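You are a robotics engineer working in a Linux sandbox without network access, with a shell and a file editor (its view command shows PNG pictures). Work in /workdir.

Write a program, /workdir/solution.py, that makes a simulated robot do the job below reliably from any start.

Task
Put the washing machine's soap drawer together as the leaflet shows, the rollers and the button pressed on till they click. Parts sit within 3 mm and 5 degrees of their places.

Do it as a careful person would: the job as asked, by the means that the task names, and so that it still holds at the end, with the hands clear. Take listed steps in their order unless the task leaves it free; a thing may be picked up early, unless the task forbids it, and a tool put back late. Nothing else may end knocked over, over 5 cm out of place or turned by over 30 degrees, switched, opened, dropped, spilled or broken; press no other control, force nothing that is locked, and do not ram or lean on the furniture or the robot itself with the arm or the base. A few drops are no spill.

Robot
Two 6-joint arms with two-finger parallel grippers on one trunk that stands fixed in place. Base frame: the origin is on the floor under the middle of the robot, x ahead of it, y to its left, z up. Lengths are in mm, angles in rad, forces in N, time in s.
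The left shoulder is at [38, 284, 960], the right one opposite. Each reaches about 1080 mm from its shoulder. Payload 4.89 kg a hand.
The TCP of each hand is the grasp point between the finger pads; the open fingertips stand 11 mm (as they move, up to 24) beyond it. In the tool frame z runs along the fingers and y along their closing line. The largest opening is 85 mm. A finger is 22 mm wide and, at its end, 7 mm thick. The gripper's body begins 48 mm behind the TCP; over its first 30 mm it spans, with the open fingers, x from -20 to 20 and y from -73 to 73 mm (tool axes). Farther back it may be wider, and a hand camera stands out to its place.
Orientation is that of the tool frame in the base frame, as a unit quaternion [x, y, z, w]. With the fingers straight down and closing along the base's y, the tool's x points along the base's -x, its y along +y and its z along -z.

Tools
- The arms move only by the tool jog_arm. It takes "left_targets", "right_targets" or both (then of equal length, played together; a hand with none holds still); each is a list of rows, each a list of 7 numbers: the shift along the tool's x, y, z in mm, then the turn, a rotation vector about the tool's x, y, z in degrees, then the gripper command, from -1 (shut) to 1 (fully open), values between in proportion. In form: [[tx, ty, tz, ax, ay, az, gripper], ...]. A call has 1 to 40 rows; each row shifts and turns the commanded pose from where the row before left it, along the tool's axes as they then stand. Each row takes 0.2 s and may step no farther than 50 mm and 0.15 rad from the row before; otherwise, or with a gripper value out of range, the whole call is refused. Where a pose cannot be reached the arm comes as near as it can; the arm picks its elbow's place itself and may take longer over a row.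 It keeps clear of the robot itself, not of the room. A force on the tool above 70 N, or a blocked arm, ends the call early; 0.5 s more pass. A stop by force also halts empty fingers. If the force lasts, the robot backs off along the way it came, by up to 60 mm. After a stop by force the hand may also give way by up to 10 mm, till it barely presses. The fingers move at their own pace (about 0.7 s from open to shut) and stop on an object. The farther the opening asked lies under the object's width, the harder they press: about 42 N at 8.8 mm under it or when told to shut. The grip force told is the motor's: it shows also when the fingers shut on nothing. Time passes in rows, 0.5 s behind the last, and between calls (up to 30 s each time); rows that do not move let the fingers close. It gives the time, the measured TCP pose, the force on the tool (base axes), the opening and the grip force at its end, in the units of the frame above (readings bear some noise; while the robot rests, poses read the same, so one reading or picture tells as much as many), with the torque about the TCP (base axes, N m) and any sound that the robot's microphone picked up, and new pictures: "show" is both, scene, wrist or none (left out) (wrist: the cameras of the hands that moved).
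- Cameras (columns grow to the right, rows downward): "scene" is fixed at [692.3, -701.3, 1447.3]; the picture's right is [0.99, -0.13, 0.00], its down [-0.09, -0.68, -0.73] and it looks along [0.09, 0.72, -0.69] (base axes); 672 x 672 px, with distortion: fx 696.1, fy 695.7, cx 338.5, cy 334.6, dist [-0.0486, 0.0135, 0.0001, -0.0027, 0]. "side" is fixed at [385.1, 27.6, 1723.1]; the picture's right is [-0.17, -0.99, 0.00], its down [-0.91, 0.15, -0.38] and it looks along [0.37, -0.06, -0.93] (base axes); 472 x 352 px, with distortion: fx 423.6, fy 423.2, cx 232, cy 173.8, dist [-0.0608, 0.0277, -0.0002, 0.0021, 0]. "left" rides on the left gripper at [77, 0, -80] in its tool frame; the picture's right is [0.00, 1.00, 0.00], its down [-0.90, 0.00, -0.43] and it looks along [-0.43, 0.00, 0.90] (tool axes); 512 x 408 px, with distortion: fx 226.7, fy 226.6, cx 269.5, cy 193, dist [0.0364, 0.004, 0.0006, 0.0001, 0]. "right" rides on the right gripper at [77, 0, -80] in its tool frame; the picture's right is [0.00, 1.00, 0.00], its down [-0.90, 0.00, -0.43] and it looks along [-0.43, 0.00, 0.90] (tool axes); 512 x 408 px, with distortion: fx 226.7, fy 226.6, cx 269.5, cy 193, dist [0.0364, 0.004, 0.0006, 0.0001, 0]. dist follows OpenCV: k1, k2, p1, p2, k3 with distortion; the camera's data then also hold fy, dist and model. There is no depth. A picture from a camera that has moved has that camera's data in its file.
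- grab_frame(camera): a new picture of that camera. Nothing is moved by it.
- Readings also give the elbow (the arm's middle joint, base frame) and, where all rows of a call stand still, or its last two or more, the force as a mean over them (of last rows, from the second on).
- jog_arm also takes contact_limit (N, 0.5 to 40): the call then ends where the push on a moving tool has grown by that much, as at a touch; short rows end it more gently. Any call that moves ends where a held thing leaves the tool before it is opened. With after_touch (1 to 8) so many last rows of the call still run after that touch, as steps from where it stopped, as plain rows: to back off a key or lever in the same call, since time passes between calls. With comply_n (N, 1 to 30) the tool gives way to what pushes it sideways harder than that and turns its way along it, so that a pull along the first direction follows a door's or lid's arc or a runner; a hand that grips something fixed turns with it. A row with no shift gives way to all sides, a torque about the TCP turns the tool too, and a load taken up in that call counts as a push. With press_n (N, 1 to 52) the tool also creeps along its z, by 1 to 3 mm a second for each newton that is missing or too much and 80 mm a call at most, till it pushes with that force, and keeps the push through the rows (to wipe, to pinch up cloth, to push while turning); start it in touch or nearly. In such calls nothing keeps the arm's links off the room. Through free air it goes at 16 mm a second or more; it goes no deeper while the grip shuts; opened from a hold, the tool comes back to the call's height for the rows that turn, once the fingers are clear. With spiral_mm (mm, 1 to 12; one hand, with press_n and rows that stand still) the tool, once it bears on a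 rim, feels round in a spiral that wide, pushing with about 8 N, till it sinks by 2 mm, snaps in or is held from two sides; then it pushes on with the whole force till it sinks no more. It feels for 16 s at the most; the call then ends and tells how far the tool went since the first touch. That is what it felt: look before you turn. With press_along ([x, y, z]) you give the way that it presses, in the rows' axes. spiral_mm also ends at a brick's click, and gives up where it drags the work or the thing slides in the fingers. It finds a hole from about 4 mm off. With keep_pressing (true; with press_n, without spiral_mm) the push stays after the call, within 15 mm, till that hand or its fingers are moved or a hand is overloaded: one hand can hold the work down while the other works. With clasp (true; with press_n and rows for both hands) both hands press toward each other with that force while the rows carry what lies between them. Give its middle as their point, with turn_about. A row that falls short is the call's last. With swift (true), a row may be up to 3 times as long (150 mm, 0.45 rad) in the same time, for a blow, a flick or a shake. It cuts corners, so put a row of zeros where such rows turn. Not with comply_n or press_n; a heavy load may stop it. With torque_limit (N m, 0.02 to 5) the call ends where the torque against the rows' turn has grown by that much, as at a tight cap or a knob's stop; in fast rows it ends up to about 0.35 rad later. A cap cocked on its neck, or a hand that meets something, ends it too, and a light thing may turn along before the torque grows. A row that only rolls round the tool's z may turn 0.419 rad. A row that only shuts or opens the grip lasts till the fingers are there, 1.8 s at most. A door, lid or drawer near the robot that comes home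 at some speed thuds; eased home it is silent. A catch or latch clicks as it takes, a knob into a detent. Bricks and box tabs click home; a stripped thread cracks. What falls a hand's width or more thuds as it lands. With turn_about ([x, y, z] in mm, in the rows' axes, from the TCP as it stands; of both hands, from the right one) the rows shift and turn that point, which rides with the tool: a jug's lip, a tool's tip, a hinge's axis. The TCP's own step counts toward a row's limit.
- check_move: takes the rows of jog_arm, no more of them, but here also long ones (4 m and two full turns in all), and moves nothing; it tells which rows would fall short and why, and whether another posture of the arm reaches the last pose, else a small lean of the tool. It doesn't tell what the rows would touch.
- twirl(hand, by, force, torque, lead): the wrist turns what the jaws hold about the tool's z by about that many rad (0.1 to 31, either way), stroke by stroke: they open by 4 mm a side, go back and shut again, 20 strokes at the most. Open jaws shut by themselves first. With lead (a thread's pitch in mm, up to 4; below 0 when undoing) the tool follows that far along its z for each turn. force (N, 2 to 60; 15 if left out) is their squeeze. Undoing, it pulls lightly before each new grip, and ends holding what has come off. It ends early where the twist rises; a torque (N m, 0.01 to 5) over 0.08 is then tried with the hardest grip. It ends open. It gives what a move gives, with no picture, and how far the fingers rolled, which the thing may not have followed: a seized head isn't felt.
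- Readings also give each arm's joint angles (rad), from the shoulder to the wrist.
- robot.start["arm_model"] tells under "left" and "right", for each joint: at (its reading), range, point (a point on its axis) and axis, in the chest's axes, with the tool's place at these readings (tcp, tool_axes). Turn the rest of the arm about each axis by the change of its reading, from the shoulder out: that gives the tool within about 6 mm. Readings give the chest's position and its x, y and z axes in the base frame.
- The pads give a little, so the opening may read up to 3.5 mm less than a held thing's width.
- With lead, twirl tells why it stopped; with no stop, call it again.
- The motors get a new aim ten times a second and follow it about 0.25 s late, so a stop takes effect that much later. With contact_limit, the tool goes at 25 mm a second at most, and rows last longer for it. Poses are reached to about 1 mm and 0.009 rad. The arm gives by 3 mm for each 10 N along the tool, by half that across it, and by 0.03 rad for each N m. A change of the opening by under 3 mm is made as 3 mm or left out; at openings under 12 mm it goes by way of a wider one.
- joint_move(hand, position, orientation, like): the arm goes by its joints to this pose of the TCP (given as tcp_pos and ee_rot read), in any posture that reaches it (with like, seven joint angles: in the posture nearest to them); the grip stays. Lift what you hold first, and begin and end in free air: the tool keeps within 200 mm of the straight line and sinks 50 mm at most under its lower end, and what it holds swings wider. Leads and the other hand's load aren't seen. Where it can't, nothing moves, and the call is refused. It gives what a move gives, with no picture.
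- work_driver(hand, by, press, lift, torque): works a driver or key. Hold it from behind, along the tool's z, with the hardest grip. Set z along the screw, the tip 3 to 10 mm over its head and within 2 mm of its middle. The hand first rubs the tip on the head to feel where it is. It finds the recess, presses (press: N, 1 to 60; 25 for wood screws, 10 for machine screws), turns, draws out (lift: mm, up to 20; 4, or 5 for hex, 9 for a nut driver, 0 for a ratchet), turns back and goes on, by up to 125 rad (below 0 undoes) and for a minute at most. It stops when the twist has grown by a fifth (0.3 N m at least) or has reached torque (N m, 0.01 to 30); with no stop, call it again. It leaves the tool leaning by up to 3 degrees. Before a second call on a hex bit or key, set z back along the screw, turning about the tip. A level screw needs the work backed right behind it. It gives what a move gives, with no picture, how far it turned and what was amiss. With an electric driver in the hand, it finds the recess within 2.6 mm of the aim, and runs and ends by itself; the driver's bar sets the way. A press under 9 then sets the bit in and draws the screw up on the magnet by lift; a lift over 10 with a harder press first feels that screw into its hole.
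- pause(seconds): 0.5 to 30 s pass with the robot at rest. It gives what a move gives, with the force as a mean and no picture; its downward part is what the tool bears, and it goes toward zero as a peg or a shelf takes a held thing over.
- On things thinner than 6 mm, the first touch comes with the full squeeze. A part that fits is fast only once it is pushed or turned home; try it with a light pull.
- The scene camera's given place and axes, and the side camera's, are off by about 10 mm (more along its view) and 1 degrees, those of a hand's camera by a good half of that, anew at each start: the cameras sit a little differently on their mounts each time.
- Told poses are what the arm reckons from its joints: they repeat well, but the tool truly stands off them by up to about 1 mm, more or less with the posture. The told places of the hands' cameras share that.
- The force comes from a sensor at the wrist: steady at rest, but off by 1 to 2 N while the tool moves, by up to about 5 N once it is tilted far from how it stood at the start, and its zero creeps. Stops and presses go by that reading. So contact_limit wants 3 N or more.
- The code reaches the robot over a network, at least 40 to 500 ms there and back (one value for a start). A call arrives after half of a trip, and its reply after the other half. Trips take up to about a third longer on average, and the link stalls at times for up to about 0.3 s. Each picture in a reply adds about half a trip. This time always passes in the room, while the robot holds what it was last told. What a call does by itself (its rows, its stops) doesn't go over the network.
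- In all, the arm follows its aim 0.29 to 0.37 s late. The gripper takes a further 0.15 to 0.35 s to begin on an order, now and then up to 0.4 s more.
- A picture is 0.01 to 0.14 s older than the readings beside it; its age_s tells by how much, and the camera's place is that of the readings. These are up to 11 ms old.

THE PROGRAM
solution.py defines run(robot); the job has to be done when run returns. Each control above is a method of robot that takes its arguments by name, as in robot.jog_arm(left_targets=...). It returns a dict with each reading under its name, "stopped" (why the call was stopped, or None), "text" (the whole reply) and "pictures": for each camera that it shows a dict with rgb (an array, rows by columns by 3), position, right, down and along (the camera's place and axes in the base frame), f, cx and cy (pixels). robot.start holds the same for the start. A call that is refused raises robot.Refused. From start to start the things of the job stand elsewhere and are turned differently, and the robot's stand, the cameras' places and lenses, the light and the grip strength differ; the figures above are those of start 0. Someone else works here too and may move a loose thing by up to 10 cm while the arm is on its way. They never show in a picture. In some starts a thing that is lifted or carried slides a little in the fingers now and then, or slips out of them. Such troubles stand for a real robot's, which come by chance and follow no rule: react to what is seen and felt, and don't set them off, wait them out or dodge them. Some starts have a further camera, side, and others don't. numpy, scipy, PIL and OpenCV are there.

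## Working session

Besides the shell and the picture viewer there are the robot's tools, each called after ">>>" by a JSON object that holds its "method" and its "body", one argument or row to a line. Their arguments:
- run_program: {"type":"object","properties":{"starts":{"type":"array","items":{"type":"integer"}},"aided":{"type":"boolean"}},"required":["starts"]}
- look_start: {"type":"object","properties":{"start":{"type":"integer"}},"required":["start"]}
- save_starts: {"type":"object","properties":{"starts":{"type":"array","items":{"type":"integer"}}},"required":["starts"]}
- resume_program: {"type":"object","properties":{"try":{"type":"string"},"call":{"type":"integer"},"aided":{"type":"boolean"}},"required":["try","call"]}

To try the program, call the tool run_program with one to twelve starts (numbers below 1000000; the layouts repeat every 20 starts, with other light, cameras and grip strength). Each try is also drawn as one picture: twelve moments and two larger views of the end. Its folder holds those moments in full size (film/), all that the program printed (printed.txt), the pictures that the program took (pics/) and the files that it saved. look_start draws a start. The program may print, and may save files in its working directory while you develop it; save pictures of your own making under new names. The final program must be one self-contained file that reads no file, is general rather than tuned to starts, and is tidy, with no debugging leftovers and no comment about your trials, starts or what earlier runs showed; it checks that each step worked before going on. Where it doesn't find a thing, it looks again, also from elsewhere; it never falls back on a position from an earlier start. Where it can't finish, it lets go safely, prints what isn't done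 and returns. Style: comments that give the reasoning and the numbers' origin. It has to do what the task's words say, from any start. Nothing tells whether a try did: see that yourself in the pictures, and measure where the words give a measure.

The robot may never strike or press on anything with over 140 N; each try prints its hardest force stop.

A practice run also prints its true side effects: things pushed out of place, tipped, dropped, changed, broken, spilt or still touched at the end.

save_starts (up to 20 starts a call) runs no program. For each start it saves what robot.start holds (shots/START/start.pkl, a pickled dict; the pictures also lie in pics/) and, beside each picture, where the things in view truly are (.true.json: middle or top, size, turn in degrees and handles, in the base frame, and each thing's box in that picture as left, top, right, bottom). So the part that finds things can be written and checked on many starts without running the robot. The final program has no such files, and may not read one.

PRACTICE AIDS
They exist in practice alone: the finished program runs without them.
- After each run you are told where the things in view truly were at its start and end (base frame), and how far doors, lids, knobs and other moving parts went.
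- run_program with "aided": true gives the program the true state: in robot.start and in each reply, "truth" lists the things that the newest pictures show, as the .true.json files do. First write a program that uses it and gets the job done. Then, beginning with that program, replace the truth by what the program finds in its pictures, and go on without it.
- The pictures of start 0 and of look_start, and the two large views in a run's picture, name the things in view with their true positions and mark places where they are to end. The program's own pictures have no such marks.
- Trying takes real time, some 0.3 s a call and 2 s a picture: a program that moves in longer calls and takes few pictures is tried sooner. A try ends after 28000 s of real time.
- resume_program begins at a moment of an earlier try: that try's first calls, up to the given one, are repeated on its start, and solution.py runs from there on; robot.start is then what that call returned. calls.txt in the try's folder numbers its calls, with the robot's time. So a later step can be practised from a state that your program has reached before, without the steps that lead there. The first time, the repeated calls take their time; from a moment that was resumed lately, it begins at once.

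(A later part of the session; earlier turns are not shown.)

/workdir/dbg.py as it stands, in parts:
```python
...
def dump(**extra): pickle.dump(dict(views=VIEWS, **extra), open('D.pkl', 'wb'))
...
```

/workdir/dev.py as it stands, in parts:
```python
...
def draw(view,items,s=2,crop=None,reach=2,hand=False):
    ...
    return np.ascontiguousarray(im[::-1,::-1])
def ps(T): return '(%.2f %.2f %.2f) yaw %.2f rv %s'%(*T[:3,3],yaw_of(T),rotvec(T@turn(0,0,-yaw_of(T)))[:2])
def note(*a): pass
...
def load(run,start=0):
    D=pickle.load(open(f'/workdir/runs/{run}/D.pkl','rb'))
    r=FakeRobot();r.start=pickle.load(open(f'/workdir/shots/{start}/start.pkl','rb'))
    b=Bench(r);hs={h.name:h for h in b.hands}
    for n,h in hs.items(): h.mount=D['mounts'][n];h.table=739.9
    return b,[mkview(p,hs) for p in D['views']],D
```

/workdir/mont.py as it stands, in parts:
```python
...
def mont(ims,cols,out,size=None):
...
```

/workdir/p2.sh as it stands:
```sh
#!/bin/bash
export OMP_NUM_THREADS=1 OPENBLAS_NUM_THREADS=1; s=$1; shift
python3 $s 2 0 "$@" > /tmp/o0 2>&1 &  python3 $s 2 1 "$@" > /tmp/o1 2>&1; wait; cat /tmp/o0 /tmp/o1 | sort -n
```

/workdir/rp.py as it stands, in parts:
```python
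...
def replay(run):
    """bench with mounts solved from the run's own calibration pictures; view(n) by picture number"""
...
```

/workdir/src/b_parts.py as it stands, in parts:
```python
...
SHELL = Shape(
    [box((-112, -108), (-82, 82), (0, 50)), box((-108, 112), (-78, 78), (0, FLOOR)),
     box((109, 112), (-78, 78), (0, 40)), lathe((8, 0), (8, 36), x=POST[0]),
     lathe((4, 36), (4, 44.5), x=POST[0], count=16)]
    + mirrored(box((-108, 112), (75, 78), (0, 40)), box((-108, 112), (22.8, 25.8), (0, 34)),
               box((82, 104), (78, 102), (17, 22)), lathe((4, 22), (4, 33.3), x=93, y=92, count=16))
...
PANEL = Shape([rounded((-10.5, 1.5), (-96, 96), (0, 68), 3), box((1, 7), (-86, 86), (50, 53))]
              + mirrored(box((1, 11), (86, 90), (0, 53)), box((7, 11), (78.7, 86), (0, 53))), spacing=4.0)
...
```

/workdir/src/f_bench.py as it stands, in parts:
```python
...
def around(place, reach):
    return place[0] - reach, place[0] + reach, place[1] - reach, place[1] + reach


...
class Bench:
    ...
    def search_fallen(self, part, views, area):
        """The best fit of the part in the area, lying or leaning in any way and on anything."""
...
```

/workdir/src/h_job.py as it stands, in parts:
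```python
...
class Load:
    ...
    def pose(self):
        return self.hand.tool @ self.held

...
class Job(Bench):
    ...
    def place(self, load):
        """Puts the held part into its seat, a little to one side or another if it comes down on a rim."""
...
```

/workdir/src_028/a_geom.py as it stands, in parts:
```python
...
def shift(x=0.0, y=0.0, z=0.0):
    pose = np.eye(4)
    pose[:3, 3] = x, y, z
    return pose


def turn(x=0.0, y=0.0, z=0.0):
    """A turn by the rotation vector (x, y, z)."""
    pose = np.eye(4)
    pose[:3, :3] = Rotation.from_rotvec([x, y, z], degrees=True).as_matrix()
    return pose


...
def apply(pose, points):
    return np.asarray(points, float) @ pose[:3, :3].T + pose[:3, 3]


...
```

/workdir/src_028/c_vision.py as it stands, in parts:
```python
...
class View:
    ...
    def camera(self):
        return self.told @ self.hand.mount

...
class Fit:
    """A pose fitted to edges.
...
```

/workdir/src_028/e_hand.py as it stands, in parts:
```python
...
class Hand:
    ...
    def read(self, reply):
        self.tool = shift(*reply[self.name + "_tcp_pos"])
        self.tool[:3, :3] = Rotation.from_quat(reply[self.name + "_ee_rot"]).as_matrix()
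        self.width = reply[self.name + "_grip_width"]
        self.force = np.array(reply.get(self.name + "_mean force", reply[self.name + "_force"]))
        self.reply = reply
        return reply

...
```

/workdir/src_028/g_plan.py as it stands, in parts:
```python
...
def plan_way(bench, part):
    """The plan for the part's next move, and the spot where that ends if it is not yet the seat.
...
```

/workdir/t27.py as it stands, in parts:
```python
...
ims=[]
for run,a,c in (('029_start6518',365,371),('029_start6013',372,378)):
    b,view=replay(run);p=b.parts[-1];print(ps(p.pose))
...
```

View /workdir/v/a.png

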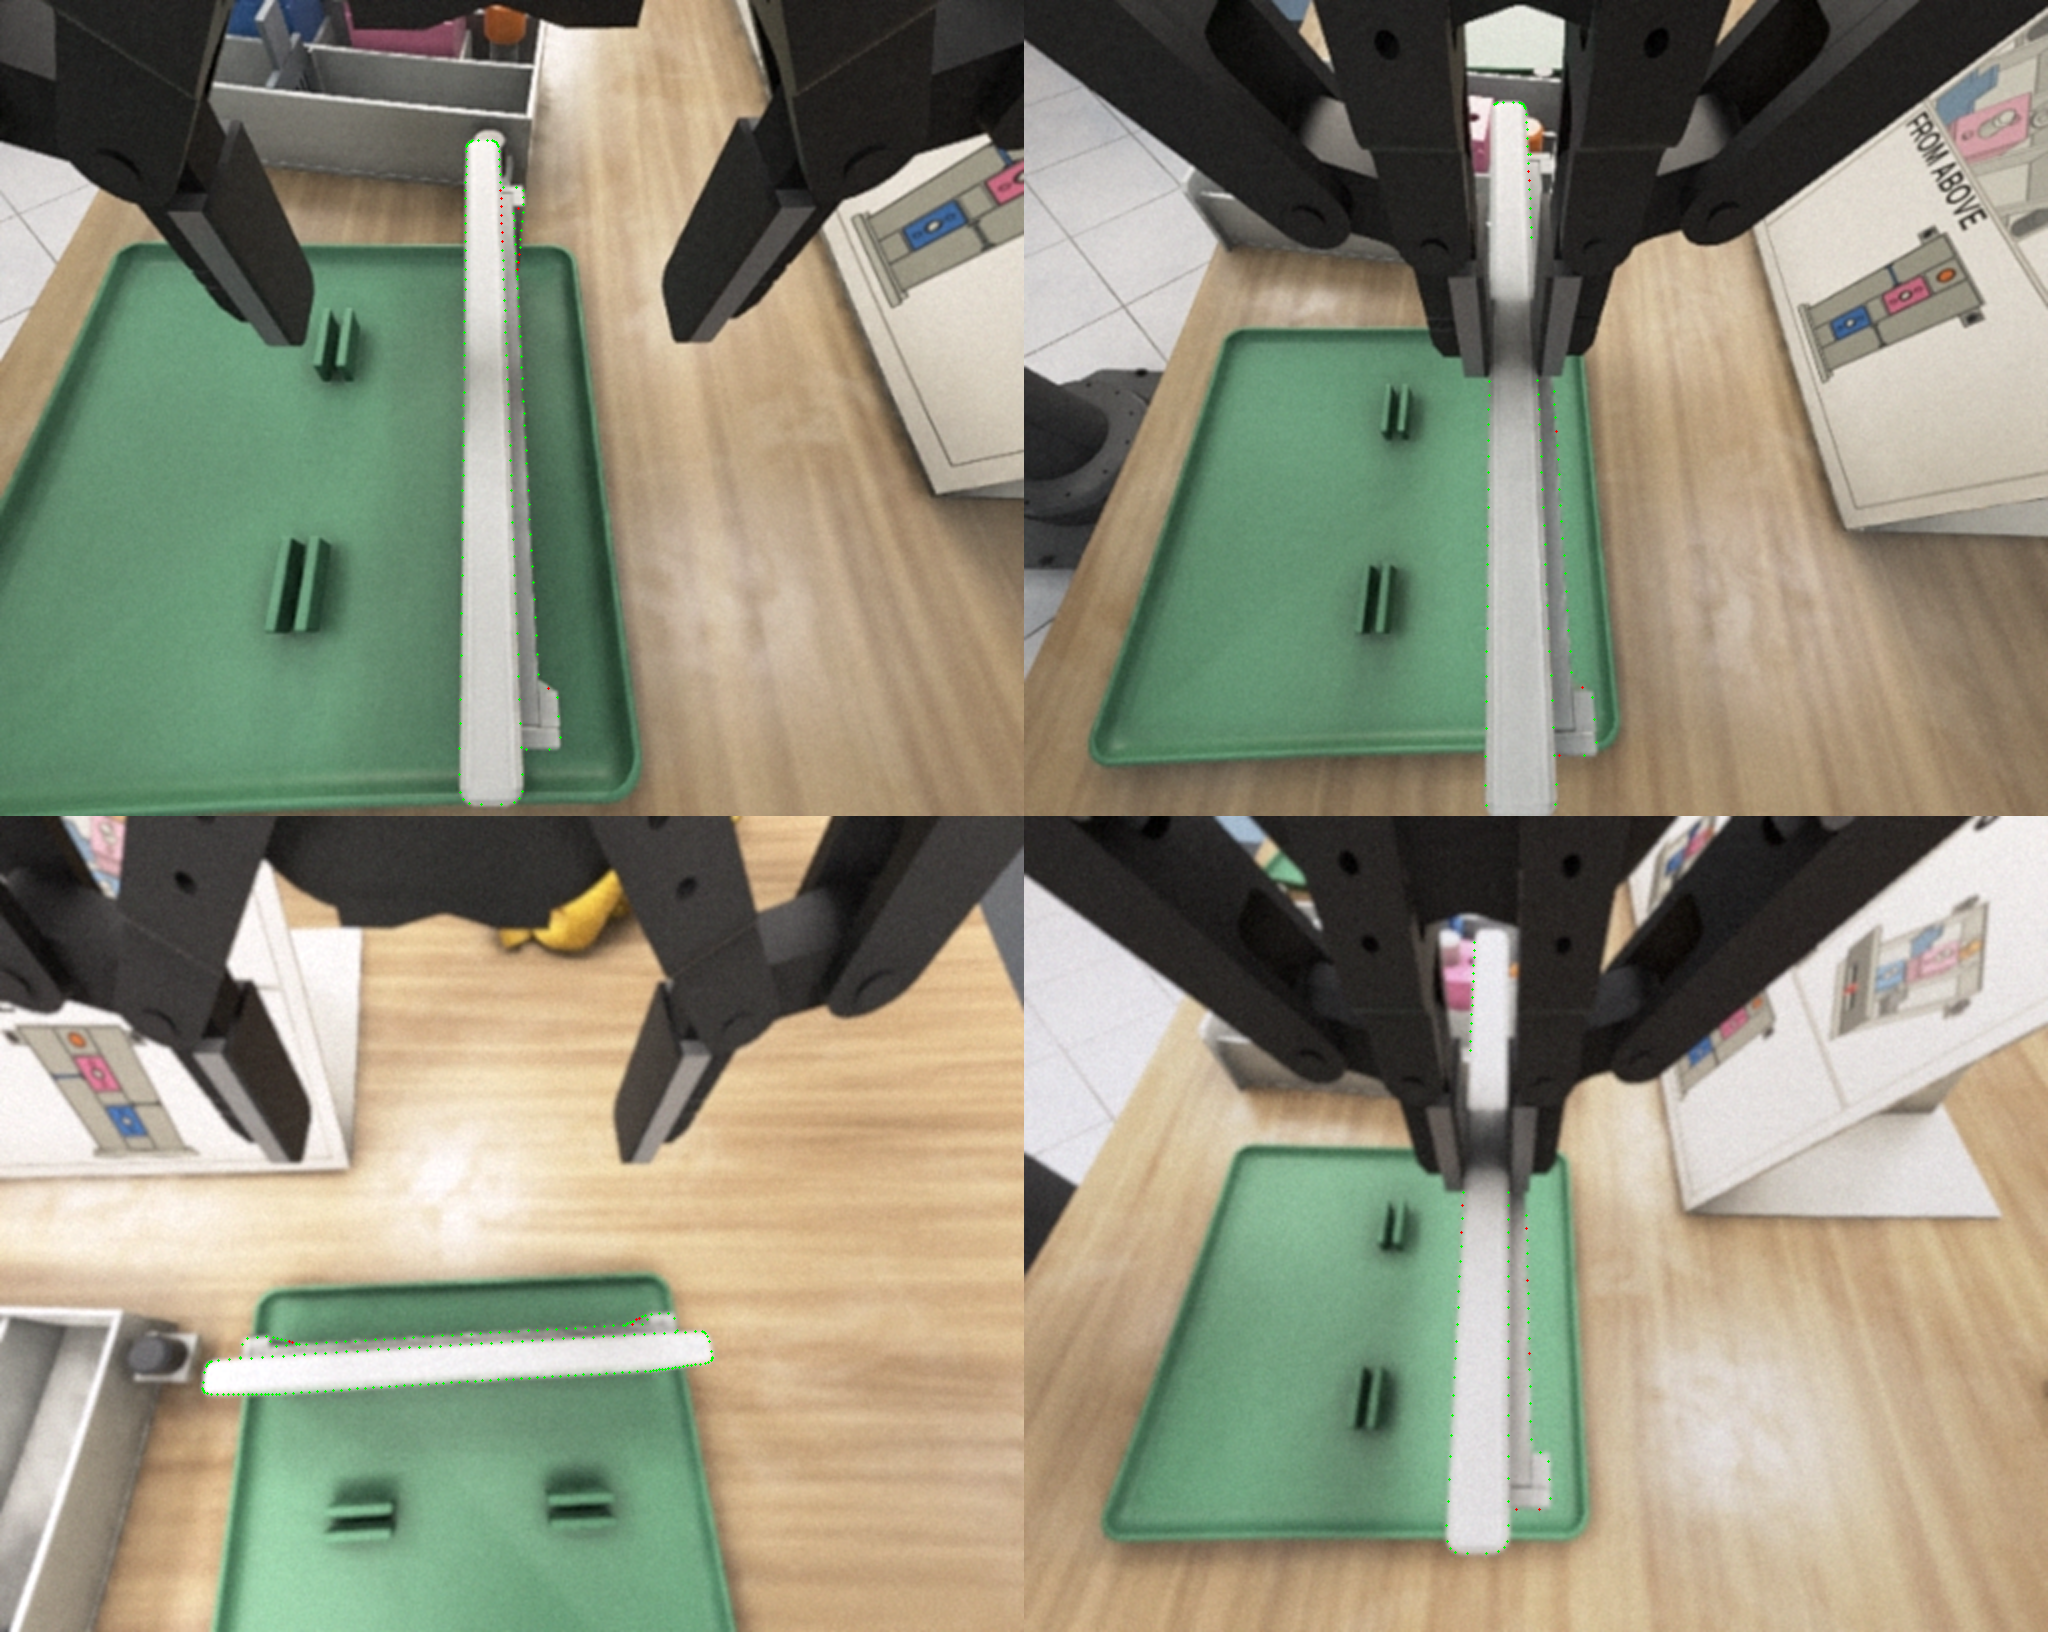

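```bash
cd /workdir && for f in runs/0[12]*/log.txt; do awk -v f=$f '/=====/{p=$3" "$4} /other/{o=$0} /SLID/{print f,p,o}' $f; done | cut -c6-170; grep -c "other" runs/028*/log.txt; grep -n "panel" -A28 runs/023_start3216/log.txt | sed -n '/=====/,$p' | cut -c1-170 | head -60
```

```text
017_start110/log.txt panel right [119]    other 0.15 [ 0.05 -0.04  2.52 -0.31 -2.1   0.06]
018_start119/log.txt left roller [92]    other 0.21 [-0.53  0.19  1.1   0.07 -8.96 -0.04]
020_start2202/log.txt pink cover [63]    other 0.51 [-0.38 -0.15  5.79 -0.01 -0.45  0.02]
020_start2202/log.txt comb right [77]    other 0.32 [-1.32  0.04  2.73 -0.1   2.74  0.01]
020_start2202/log.txt panel right [118]    other 0.30 [-0.06 -0.39  5.17 -0.28 -0.26  0.2 ]
020_start2303/log.txt blue insert [41]    other 0.38 [-0.54  0.08  6.16 -0.05 -1.09  0.  ]
020_start2707/log.txt panel right [134]    other 0.26 [ 0.2   0.06  4.84 -0.05 -0.89  0.08]
021_start15/log.txt tube in [85]    other 0.41 [-0.61  0.43  2.72 -0.01  4.1  -0.21]
022_start201/log.txt blue insert [115]    other 0.35 [-0.92 -0.13 -0.96 -0.18  7.14  0.15]
022_start201/log.txt blue insert [145]    other 0.25 [-0.68 -0.14 -0.47 -0.05  3.63 -0.02]
022_start205/log.txt comb left [126]    other 0.17 [-0.81  0.05  5.66 -0.04  0.42  0.01]
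023_start3115/log.txt pink cover [63]    other 0.42 [ 0.58  0.34  4.6  -0.01 -0.01 -0.11]
026_start205/log.txt pink insert [70]    other 0.43 [-0.96 -0.12  2.4   0.04 -7.31  0.04]
028_start4506/log.txt flap right [80]    other 0.37 [ 0.48  0.13  6.07 -0.08  0.12 -0.01]
028_start4809/log.txt flap right [86]    other 0.34 [-1.25  0.07  1.38 -0.11  3.37  0.07]
028_start5112/log.txt flap right [78]    other 0.27 [-0.85 -0.28  5.51  0.02  0.1   0.06]
runs/028_start4001/log.txt:15
runs/028_start4102/log.txt:17
runs/028_start4203/log.txt:19
runs/028_start4304/log.txt:13
runs/028_start4405/log.txt:10
runs/028_start4506/log.txt:15
runs/028_start4607/log.txt:10
runs/028_start4708/log.txt:12
runs/028_start4809/log.txt:17
runs/028_start4910/log.txt:20
runs/028_start5011/log.txt:15
runs/028_start5112/log.txt:16
24-[31] ===== pink insert left 1.29 <-0.0 0.0 55.8 yaw 0.0 lean [ 0. -0.]> None
25-[32] confirm 0.97 0.97 230 <788.29 394.53 744.63 yaw 28.55 rv [-0.   -0.02]>
26-[33] confirm 0.99 0.99 328 <788.04 395.02 743.85 yaw 28.58 rv [ 0.01 -0.04]>
27-[33] gripped 43.90 [-0.63  0.44  1.08] [ 0.2  -0.44  0.28 -0.08 -0.19 -0.11]
28-[34] held 0.95 [-0.18  0.16 -0.5  -0.03 -0.41 -0.08] 43.90
29-[34] seat 0.08 0
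30-[35] held 0.93 [-0.26  0.14 -0.74  0.   -0.3  -0.1 ] 43.90
31-[35] shell 0.97 487 [ 0.62  0.57  1.67  0.02 -0.01 -0.32]
32-[36] held 0.93 [-0.01  0.06 -0.18 -0.19 -0.29 -0.06] 43.90
33-[36] shell 0.97 364 [-0.19 -0.68 -0.12 -0.    0.    0.44]
--
319:[117] checkpoint 333 panel
320:[117] ===== panel right 1.56 <-4.5 -0.0 78.5 yaw 90.0 lean [ 0. -0.]> None
321-[118] confirm 0.77 0.97 155 <807.74 -122.30 742.74 yaw 5.86 rv [-0.01  0.03]>
322-[119] confirm 0.74 0.96 178 <807.93 -123.16 743.97 yaw 5.88 rv [-0.    0.04]>
323-[119] gripped 11.90 [-0.4   0.3   1.38] [-0.46  0.22 -0.58 -0.25  0.02  0.03]
324-[120] held 0.95 [ 0.25  0.48  0.07  0.11 -0.07  0.07] 11.90
325-[120] seat 0.23 0
326-[121]    other 0.07 [ 0.52  0.17 -1.98  0.04 -1.75  0.08]
327-[121] held 0.81 [-0.2  -0.02  0.22 -0.01  0.13  0.25] 11.90
328-[121] shell 0.90 451 [-0.1  -0.7  -1.14  0.01  0.02 -0.16]
329:[122] TROUBLE panel it is not in the fingers
330-[126] shell 0.83 2310 [-0.31  0.97  1.3  -0.03 -0.07  0.13]
331:[126] fallen panel 0.70 0.96 0.99 457 [642.05 127.12 774.53] 0.60 [-0.01  0.    1.  ]
332-[130] shell 0.80 2186 [ 0.18 -0.16 -0.26  0.01  0.03  0.01]
333:[130] fallen panel 0.70 0.98 0.99 477 [642.06 127.04 774.96] 0.65 [-0.01  0.    1.  ]
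334-[132] shell 0.90 811 [ 0.02 -0.43 -1.03 -0.01  0.03 -0.13]
335-[132] inspect 0.92 0.99 338 [ 0.45  0.26  0.92  0.05 -0.56 -0.24]
336-[132] checkpoint 358 end
337-[136] shell 0.91 1777 [ 0.35  0.59  1.08 -0.01 -0.01  0.11]
338-[136] over pink cover 0.78 574 [-0.36  0.2  -0.56  0.76 -0.05 -0.09]
339-[136] over blue cover 0.78 449 [ 0.43 -0.07 -0.12 -1.2   0.42  0.08]
340-[136] over comb 0.75 477 [ 0.4   0.06  0.44 -0.51 -0.36  0.04]
341-[136] over flap 0.84 441 [ 0.48  0.6  -0.04  1.23 -0.4   0.67]
342-[136] over left roller 0.84 323 [ 0.08 -0.17  0.51 -0.36 -0.72 -0.08]
343-[136] over right roller 0.81 333 [ 0.19 -0.15  0.38 -0.26 -0.68 -0.03]
344-[136] over button 0.82 353 [ 0.07 -0.1   0.75  0.15 -0.59 -0.06]
345:[136] over panel 0.91 108 [-1.06  0.38 -2.37 -0.6  -0.59  0.08]
```

```bash
cd /workdir && cat > t28.py <<'E'
from rp import *
b,view=replay('029_start6518');p=b.parts[-1]
b.shell.pose=shift(-38,0)@b.shell.pose
vs=[view(i) for i in (376,377,378,379)]
b.shell.pose=Fit(SHELL,b.shell.pose,vs,(8,8,.2,.05,.05,4),(14,8,5,3,2)).pose;print(ps(b.shell.pose))
for q in b.parts[:-1]: q.pose=q.home;q.fitted=True
p.pose=None;p.astray=True;ims=[]
for ns,reach in (((376,377,378,379),130),((380,382,383,384),15),((385,386,387,388),130),((389,391,392,393),15),((403,404,405,406),130),((407,409,410,411),15)):
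    vs=[view(i) for i in ns];place=np.array([742,-140,780.]) if reach==15 else np.array([730,-80,760.])
    f=b.search_fallen(p,vs,around(place,reach));print(ns,'%.2f %.2f'%(f.merit,f.quality),apply(f.pose,PANEL.middle),f.pose[:3,0],f.pose[:3,2],flush=True)
    ims.append(draw(view(ns[3]),[(PANEL,f.pose)],crop=600))
    if reach==15:
        p.pose=f.pose
        try: plan,spot=plan_way(b,p);print('  plan',plan.hand.name,plan.cost,plan.width,'grasp',plan.grasp[:3,3],plan.grasp[:3,2],plan.grasp[:3,1],'world',(p.pose@plan.grasp)[:3,2],'spot',ps(spot))
        except Trouble as e: print('  ',e)
        pickle.dump(f.pose,open('/tmp/pp%d.pkl'%ns[0],'wb'));p.pose=None
mont(ims,3,'v/a.png')
E
time python3 t28.py
```

```text
(799.99 -25.00 739.39) yaw -5.43 rv [0.02 0.  ]
(376, 377, 378, 379) 0.77 0.88 [ 741.82 -139.12  779.82] [-0.03 -0.26  0.97] [-0.98 -0.18 -0.08]
(380, 382, 383, 384) 0.57 0.72 [ 738.57 -124.19  779.16] [-0.12  0.22 -0.97] [-0.97 -0.22  0.08]
  plan right 2.6487245486774276 68 grasp [-14.49   2.68  34.  ] [ 0.97 -0.26  0.  ] [ 0.  0. -1.] world [-0.17  0.46 -0.87] spot (829.46 -432.96 750.52) yaw -87.46 rv [89.91  4.  ]
(385, 386, 387, 388) 0.58 0.74 [ 740.19 -126.77  773.77] [ 0.03  0.24 -0.97] [0.98 0.17 0.07]
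(389, 391, 392, 393) 0.32 0.48 [679.14 -11.89 809.25] [ 1.   -0.   -0.05] [ 0.05 -0.06  1.  ]Traceback (most recent call last):
  File "/workdir/t28.py", line 14, in <module>
    try: plan,spot=plan_way(b,p);print('  plan',plan.hand.name,plan.cost,plan.width,'grasp',plan.grasp[:3,3],plan.grasp[:3,2],plan.grasp[:3,1],'world',(p.pose@plan.grasp)[:3,2],'spot',ps(spot))
                                                                                                                                                                                        ~~^^^^^^
  File "/workdir/dev.py", line 24, in ps
    def ps(T): return '(%.2f %.2f %.2f) yaw %.2f rv %s'%(*T[:3,3],yaw_of(T),rotvec(T@turn(0,0,-yaw_of(T)))[:2])
                                                          ~^^^^^^
TypeError: 'NoneType' object is not subscriptable

real	1m22.729s
user	1m28.815s
sys	0m0.420s
```

View /workdir/v/a.png

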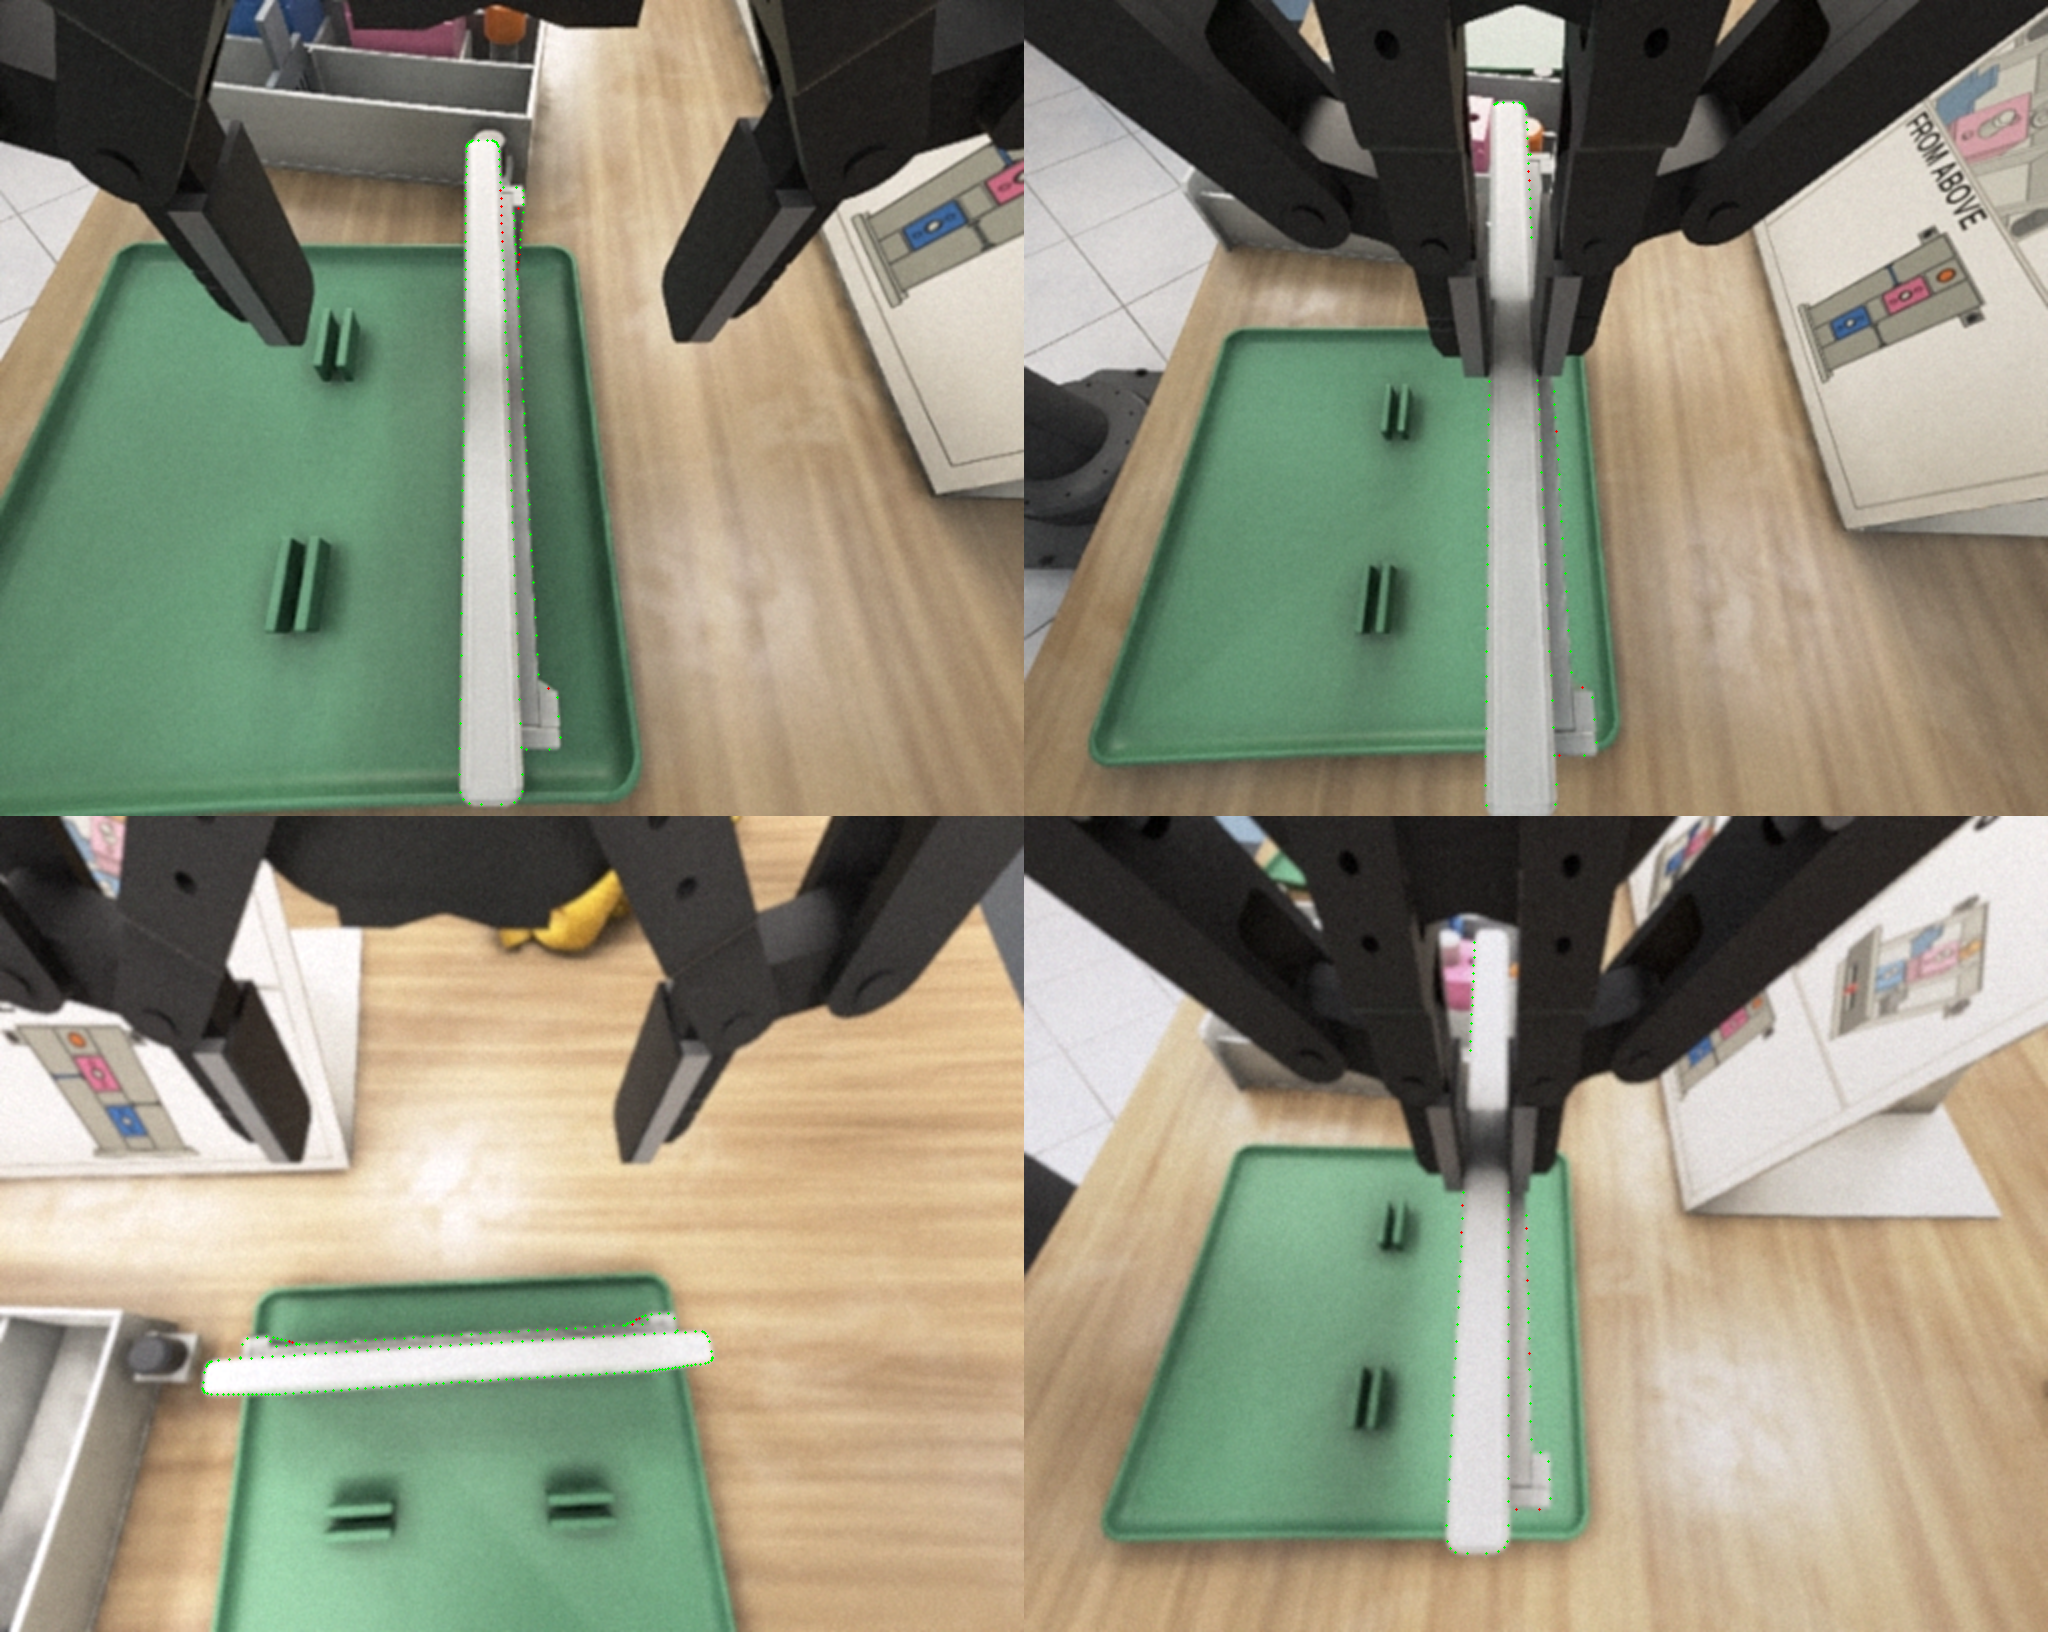

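```bash
cd /workdir && cat src/a_geom.py | sed -n 55,200p; python3 - <<'E'
import json,glob
F={int(f.split('/')[-1].split('_')[0]):f for f in glob.glob('/workdir/runs/029_start6518/pics/*.json')}
for n in sorted(F):
    if n>=376 and n<515:
        j=json.load(open(F[n]));print(n,[round(v) for v in j['position']],round(j['right'][0],1),end=' | ')
E
```

```text
def tilt_of(pose):
    return math.degrees(math.acos(np.clip(pose[2, 2], -1, 1)))


def nudged(pose, step, pivot):
    """The pose turned by step[3:] about the pivot and shifted by step[:3], in outer axes."""
    return shift(*(pivot + step[:3])) @ turn(*step[3:]) @ shift(*-pivot) @ pose


def step_between(start, end, point):
    """The step for nudged() that takes start to end; the pivot is this point of the body."""
    return np.r_[apply(end, point) - apply(start, point), rotvec(end @ inv(start))]


def unit(vectors):
    vectors = np.asarray(vectors, float)
    return vectors / np.maximum(np.linalg.norm(vectors, axis=-1, keepdims=True), 1e-9)


# ---------------------------------------------------------------------------
# Shapes: unions of convex solids, with points sampled along their edges
# ---------------------------------------------------------------------------

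def box(xs, ys, zs):
    return np.array(list(itertools.product(xs, ys, zs)), float)


def ring(radius, z, x=0.0, y=0.0, count=32):
    angles = np.arange(count) * 2 * np.pi / count
    return np.c_[x + radius * np.cos(angles), y + radius * np.sin(angles), np.full(count, z)]


def lathe(*profile, x=0.0, y=0.0, count=32):
    """An upright round solid through these (radius, height) pairs."""
    return np.vstack([ring(radius, z, x, y, count) for radius, z in profile])


def rounded(xs, ys, zs, radius):
    """A box with rounded edges."""
    angles = np.radians(np.arange(-78.75, 90, 22.5))
    ball = apply(turn(z=11.25), lathe(*zip(np.cos(angles), np.sin(angles)), count=16))
    core = box(*[(low + radius, high - radius) for low, high in (xs, ys, zs)])
    return (core[:, None] + ball * radius / ball.max(0)).reshape(-1, 3)


def rectangle(xs, ys, z):
    return np.array([[xs[0], ys[0], z], [xs[1], ys[0], z], [xs[1], ys[1], z], [xs[0], ys[1], z]], float)


def mirrored(*solids, axis=1):
    """The solids together with their mirror images."""
    return list(solids) + [solid * np.where(np.arange(3) == axis, -1, 1) for solid in solids]


def along(start, end, spacing):
    count = max(1, round(np.linalg.norm(end - start) / spacing))
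    return start + (np.arange(count)[:, None] + 0.5) / count * (end - start)


class Shape:
    """Convex solids, each given by its corners, and flat marks (holes, labels) as closed outlines."""

    def __init__(self, solids, marks=(), spacing=2.5, sharp_foot=True):
        hulls = [ConvexHull(corners) for corners in solids]
        self.planes = [np.unique(hull.equations.round(5), axis=0) for hull in hulls]
        self.corners = np.vstack(solids)
        self.middle = (self.corners.min(0) + self.corners.max(0)) / 2
        self.radius = np.linalg.norm(self.corners - self.middle, axis=1).max()
        edges, skin = [], []
        for hull in hulls:
            for facet, neighbours in enumerate(hull.neighbors):
                corners, normal = hull.points[hull.simplices[facet]], hull.equations[facet, :3]
                skin += self._cover(corners, normal, 2 * spacing)
                for opposite, other in enumerate(neighbours):
                    other_normal = hull.equations[other, :3]
                    if other > facet and normal @ other_normal < 0.9999:
                        start, end = np.delete(corners, opposite, 0)
                        edges += [(point, unit(end - start), normal, other_normal)
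                                  for point in along(start, end, spacing)]
        # Where solids join there is no edge to see: a real one has air on three sides.
        edges = np.array(edges)
        point, first, second = edges[:, 0], edges[:, 2], edges[:, 3]
        out, across = unit(first + second), unit(first - second)
        for side in (out, out + 0.3 * across, out - 0.3 * across, across + 0.05 * out, -across + 0.05 * out):
            edges[self.depth(point + 0.3 * side) > -0.001] = np.nan
        edges = list(edges[np.isfinite(edges).all((1, 2)) & (sharp_foot | (edges[:, 0, 2] > 0.1))])
        for outline, normal in marks:
            for start, end in zip(outline, np.roll(outline, -1, 0)):
                edges += [(point, unit(end - start), normal, normal) for point in along(start, end, spacing)]
        self.points, self.tangents, self.first, self.second = np.array(edges, float).transpose(1, 0, 2)
        bend = (self.first * self.second).sum(1)
        self.is_mark = bend > 0.9999
        self.is_smooth = (bend > 0.85) & ~self.is_mark  # facets of a round face show only in outline
        skin = np.array(skin)
        skin = skin[self.depth(skin[:, 0] + 0.3 * skin[:, 1]) < 0]
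        self.skin, self.skin_normals = skin[:, 0], skin[:, 1]

    @staticmethod
    def _cover(corners, normal, spacing):
        """Points spread evenly over a triangle (by a low-discrepancy sequence), with its normal."""
        sides = corners[1:] - corners[0]
        count = max(1, round(np.linalg.norm(np.cross(*sides)) / 2 / spacing ** 2))
        shares = (0.33 + np.arange(count)[:, None] * [0.7549, 0.5698]) % 1
        shares = np.where(shares.sum(1, keepdims=True) > 1, 1 - shares, shares)
        return [(corners[0] + share @ sides, normal) for share in shares]

    def depth(self, points):
        """How deep each point lies in the shape; below zero, about how far off it is."""
        return np.max([-(points @ planes[:, :3].T + planes[:, 3]).max(1) for planes in self.planes], 0)

    def hides(self, eye, points, grow=-0.15):
        """Which lines of sight pass through the shape, made fatter by grow."""
        hidden = np.zeros(len(points), bool)
        for planes in self.planes:
            at_eye = planes[:, :3] @ eye + planes[:, 3] - grow
            slope = (points - eye) @ planes[:, :3].T
            crossing = -at_eye / np.where(np.abs(slope) < 1e-9, 1e-9, slope)
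            enters = np.where(slope <= -1e-9, crossing, 0).max(1)
            leaves = np.where(slope > -1e-9, crossing, 1).min(1)
            hidden |= np.maximum(enters, 0) < np.minimum(leaves, 1)
        return hidden

    def edges_seen(self, eye):
        """Indices of the edge points that show from this place in the shape's own frame."""
        sight = unit(eye - self.points)
        first, second = (sight * self.first).sum(1), (sight * self.second).sum(1)
        facing = np.where(self.is_smooth, first * second < 0, np.maximum(first, second) > 0.03)
        chosen = np.flatnonzero(facing & (np.abs((sight * self.tangents).sum(1)) < 0.97))
        return chosen[~self.hides(eye, self.points[chosen])]

    def skin_seen(self, eye):
        chosen = np.flatnonzero((unit(eye - self.skin) * self.skin_normals).sum(1) > 0.2)
        return self.skin[chosen[~self.hides(eye, self.skin[chosen])]]


def lowest(shape, pose):
    return apply(pose, shape.corners)[:, 2].min()

376 [670, -6, 1021] -0.6 | 377 [604, -72, 980] 0.0 | 378 [671, -138, 1021] 0.6 | 379 [740, -73, 1029] 0.0 | 380 [696, -87, 971] -0.6 | 382 [649, -137, 930] 0.0 | 383 [696, -188, 971] 0.6 | 384 [749, -136, 979] -0.0 | 385 [600, 66, 1021] -0.6 | 386 [533, 0, 980] -0.0 | 387 [600, -66, 1021] 0.6 | 388 [669, 0, 1029] -0.0 | 389 [704, -66, 971] -0.6 | 391 [655, -120, 931] 0.0 | 392 [704, -172, 971] 0.6 | 393 [760, -119, 979] 0.0 | 394 [715, -67, 1020] -0.6 | 395 [647, -133, 981] -0.0 | 396 [715, -199, 1021] 0.6 | 397 [784, -134, 1028] -0.0 | 398 [696, -86, 972] -0.6 | 400 [650, -137, 930] -0.0 | 401 [696, -188, 971] 0.6 | 402 [749, -136, 979] 0.0 | 403 [780, -133, 1021] -0.6 | 404 [712, -200, 980] -0.0 | 405 [780, -266, 1021] 0.6 | 406 [810, -210, 1028] -0.0 | 407 [698, -90, 971] -0.6 | 409 [654, -139, 930] 0.0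 | 410 [698, -187, 971] 0.6 | 411 [748, -139, 979] -0.0 | 419 [615, 56, 1021] -0.6 | 420 [548, -10, 980] -0.0 | 421 [616, -76, 1022] 0.6 | 422 [684, -10, 1028] -0.0 | 423 [697, -84, 971] -0.6 | 425 [654, -132, 931] -0.0 | 426 [697, -180, 972] 0.6 | 427 [747, -132, 979] 0.0 | 428 [715, -67, 1021] -0.6 | 429 [648, -133, 980] -0.0 | 430 [715, -199, 1021] 0.6 | 431 [784, -133, 1029] 0.0 | 432 [695, -87, 971] -0.6 | 434 [650, -136, 930] 0.0 | 435 [696, -187, 972] 0.6 | 436 [749, -137, 979] -0.0 | 437 [780, -133, 1022] -0.6 | 438 [712, -200, 980] 0.0 | 439 [780, -266, 1021] 0.6 | 440 [810, -210, 1029] 0.0 | 441 [698, -91, 971] -0.6 | 443 [654, -139, 930] 0.0 | 444 [698, -187, 972] 0.6 | 445 [749, -138, 979] 0.0 | 453 [613, 56, 1021] -0.6 | 454 [546, -10, 980] -0.0 | 455 [613, -76, 1021] 0.6 | 456 [682, -10, 1028] 0.0 | 457 [698, -90, 972] -0.6 | 459 [654, -139, 929] -0.0 | 460 [698, -188, 971] 0.6 | 461 [749, -139, 979] 0.0 | 462 [599, 66, 1021] -0.6 | 463 [532, 0, 980] -0.0 | 464 [600, -66, 1021] 0.6 | 465 [669, 0, 1029] 0.0 | 466 [696, -86, 971] -0.6 | 468 [650, -137, 931] 0.0 | 469 [695, -187, 970] 0.6 | 470 [749, -137, 979] 0.0 | 471 [716, 24, 1021] -0.6 | 472 [712, 0, 979] -0.0 | 473 [780, -66, 1022] 0.6 | 474 [752, -48, 1029] -0.0 | 475 [697, -90, 971] -0.6 | 477 [654, -140, 930] 0.0 | 478 [698, -187, 971] 0.6 | 479 [748, -139, 979] 0.0 | 487 [615, 57, 1022] -0.6 | 488 [548, -10, 980] 0.0 | 489 [616, -76, 1021] 0.6 | 490 [685, -9, 1028] -0.0 | 491 [694, -62, 971] -0.6 | 493 [655, -107, 930] -0.0 | 494 [693, -151, 971] 0.6 | 495 [740, -106, 979] -0.0 | 496 [715, -67, 1021] -0.6 | 497 [648, -133, 980] 0.0 | 498 [715, -199, 1022] 0.6 | 499 [784, -132, 1029] 0.0 | 500 [696, -86, 971] -0.6 | 502 [649, -137, 930] -0.0 | 503 [696, -187, 971] 0.6 | 504 [749, -136, 979] 0.0 | 505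 [781, -133, 1022] -0.6 | 506 [712, -200, 981] 0.0 | 507 [780, -267, 1021] 0.6 | 508 [810, -210, 1029] 0.0 | 509 [696, -86, 971] -0.6 | 510 [649, -138, 930] -0.0 | 511 [696, -187, 971] 0.6 | 512 [749, -137, 979] -0.0 | 513 [600, -134, 1021] -0.6 | 
```

```bash
cd /workdir && cat > t29.py <<'E'
from rp import *
mod,rem=int(sys.argv[1]),int(sys.argv[2])
if len(sys.argv)>3: exec(open(sys.argv[3]).read(),dev.__dict__)
b,view=replay('029_start6518');p=b.parts[-1]
b.shell.pose=shift(799.99,-25,739.39)@turn(z=-5.43)
for q in b.parts[:-1]: q.pose=q.home;q.fitted=True
p.pose=None;p.astray=True
W=[(376,377,378,379),(385,386,387,388),(394,395,396,397),(403,404,405,406),(419,420,421,422),(428,429,430,431),(437,438,439,440),(453,454,455,456),(462,463,464,465),(471,472,473,474),(487,488,489,490),(505,506,507,508)]
C=[(380,382,383,384),(389,391,392,393),(398,400,401,402),(407,409,410,411),(423,425,426,427),(441,443,444,445),(475,477,478,479),(491,493,494,495)]
for k,ns in enumerate(W+C):
    if k%mod!=rem: continue
    vs=[view(i) for i in ns];c=(vs[0].camera[:3,3]+vs[2].camera[:3,3])/2;place=c+[64 if ns in W else 45,0,0];t=time.time()
    f=b.search_fallen(p,vs,around(place,130 if ns in W else 15));m=apply(f.pose,PANEL.middle)
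    ok=np.linalg.norm(m-[742,-139.5,780])<4 and f.pose[2,0]>.9 and f.pose[0,2]<-.9
    print(k,'OK ' if ok else '---',ns[0],place[:2],'%.2f %.2f'%(f.merit,f.quality),f.count,m,f.pose[:3,0],f.pose[:3,2],'%.0fs'%(time.time()-t),flush=True)
E
time ./p2.sh t29.py
```

```text
0 OK  376 [740.04 -70.54] 0.77 0.88 939 [ 741.81 -139.12  779.82] [-0.03 -0.26  0.97] [-0.98 -0.18 -0.08] 29s
1 --- 385 [669.09   1.97] 0.70 0.82 464 [ 742.39 -136.97  770.92] [ 0.03  0.26 -0.97] [-0.98 -0.18 -0.08] 28s
2 OK  394 [ 784.33 -130.94] 0.72 0.82 892 [ 742.02 -139.02  780.28] [-0.02 -0.26  0.97] [-0.98 -0.18 -0.07] 29s
3 OK  403 [ 848.95 -198.29] 0.78 0.85 556 [ 741.79 -139.02  780.26] [-0.02 -0.26  0.97] [-0.98 -0.18 -0.06] 27s
4 --- 419 [685.19  -8.24] 0.41 0.52 522 [ 737.97 -115.41  796.  ] [-0.54  0.11 -0.83] [ 0.82  0.3  -0.49] 28s
5 --- 428 [ 784.15 -131.38] 0.45 0.57 396 [ 739.11 -126.63  790.91] [-0.47  0.13 -0.87] [-0.86 -0.29  0.42] 28s
6 OK  437 [ 849.19 -198.04] 0.76 0.82 560 [ 741.79 -138.93  779.93] [-0.02 -0.25  0.97] [-0.98 -0.18 -0.07] 26s
7 OK  453 [682.17  -8.72] 0.80 0.92 907 [ 741.99 -139.11  779.99] [-0.03 -0.26  0.97] [-0.98 -0.18 -0.08] 30s
8 OK  462 [668.75   1.83] 0.77 0.89 909 [ 741.8  -139.01  780.2 ] [-0.03 -0.26  0.97] [-0.98 -0.18 -0.08] 29s
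9 --- 471 [816.8  -19.08] 0.76 0.85 342 [ 742.12 -136.81  771.17] [ 0.02  0.25 -0.97] [-0.98 -0.18 -0.07] 26s
10 --- 487 [684.77  -7.93] 0.43 0.53 514 [ 735.73 -115.21  792.58] [-0.41  0.15 -0.9 ] [ 0.89  0.27 -0.36] 27s
11 --- 505 [ 849.53 -198.33] 0.81 0.89 302 [ 742.12 -136.44  770.83] [ 0.04  0.25 -0.97] [-0.98 -0.18 -0.08] 25s
12 --- 380 [ 746.17 -135.53] 0.40 0.53 425 [ 737.11 -122.47  788.14] [-0.34  0.17 -0.93] [-0.92 -0.26  0.28] 15s
13 --- 389 [ 754.26 -117.5 ] 0.62 0.79 430 [ 738.99 -121.83  775.07] [ 0.03  0.26 -0.97] [0.98 0.18 0.08] 16s
14 --- 398 [ 746.63 -135.27] 0.39 0.52 433 [ 737.95 -124.93  785.96] [-0.31  0.18 -0.93] [-0.93 -0.26  0.26] 14s
15 --- 407 [ 747.8  -137.09] 0.42 0.64 136 [676.84 -14.54 820.84] [ 1.   -0.01 -0.02] [ 0.02 -0.14  0.99] 12s
16 --- 423 [ 747.13 -130.14] 0.63 0.80 432 [ 738.8  -120.83  775.41] [ 0.03  0.26 -0.97] [-0.98 -0.18 -0.08] 15s
17 --- 441 [ 748.23 -137.23] 0.62 0.78 424 [ 738.85 -120.83  775.16] [ 0.03  0.26 -0.97] [-0.98 -0.18 -0.08] 14s
18 --- 475 [ 748.05 -136.9 ] 0.77 0.90 469 [ 742.04 -136.81  771.21] [ 0.03  0.26 -0.97] [-0.98 -0.18 -0.07] 15s
19 --- 491 [ 743.6  -104.93] 0.35 0.48 435 [ 736.15 -115.73  794.  ] [-0.45  0.16 -0.88] [-0.87 -0.31  0.39] 15s
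real	3m48.879s
user	7m23.650s
sys	0m1.836s
```

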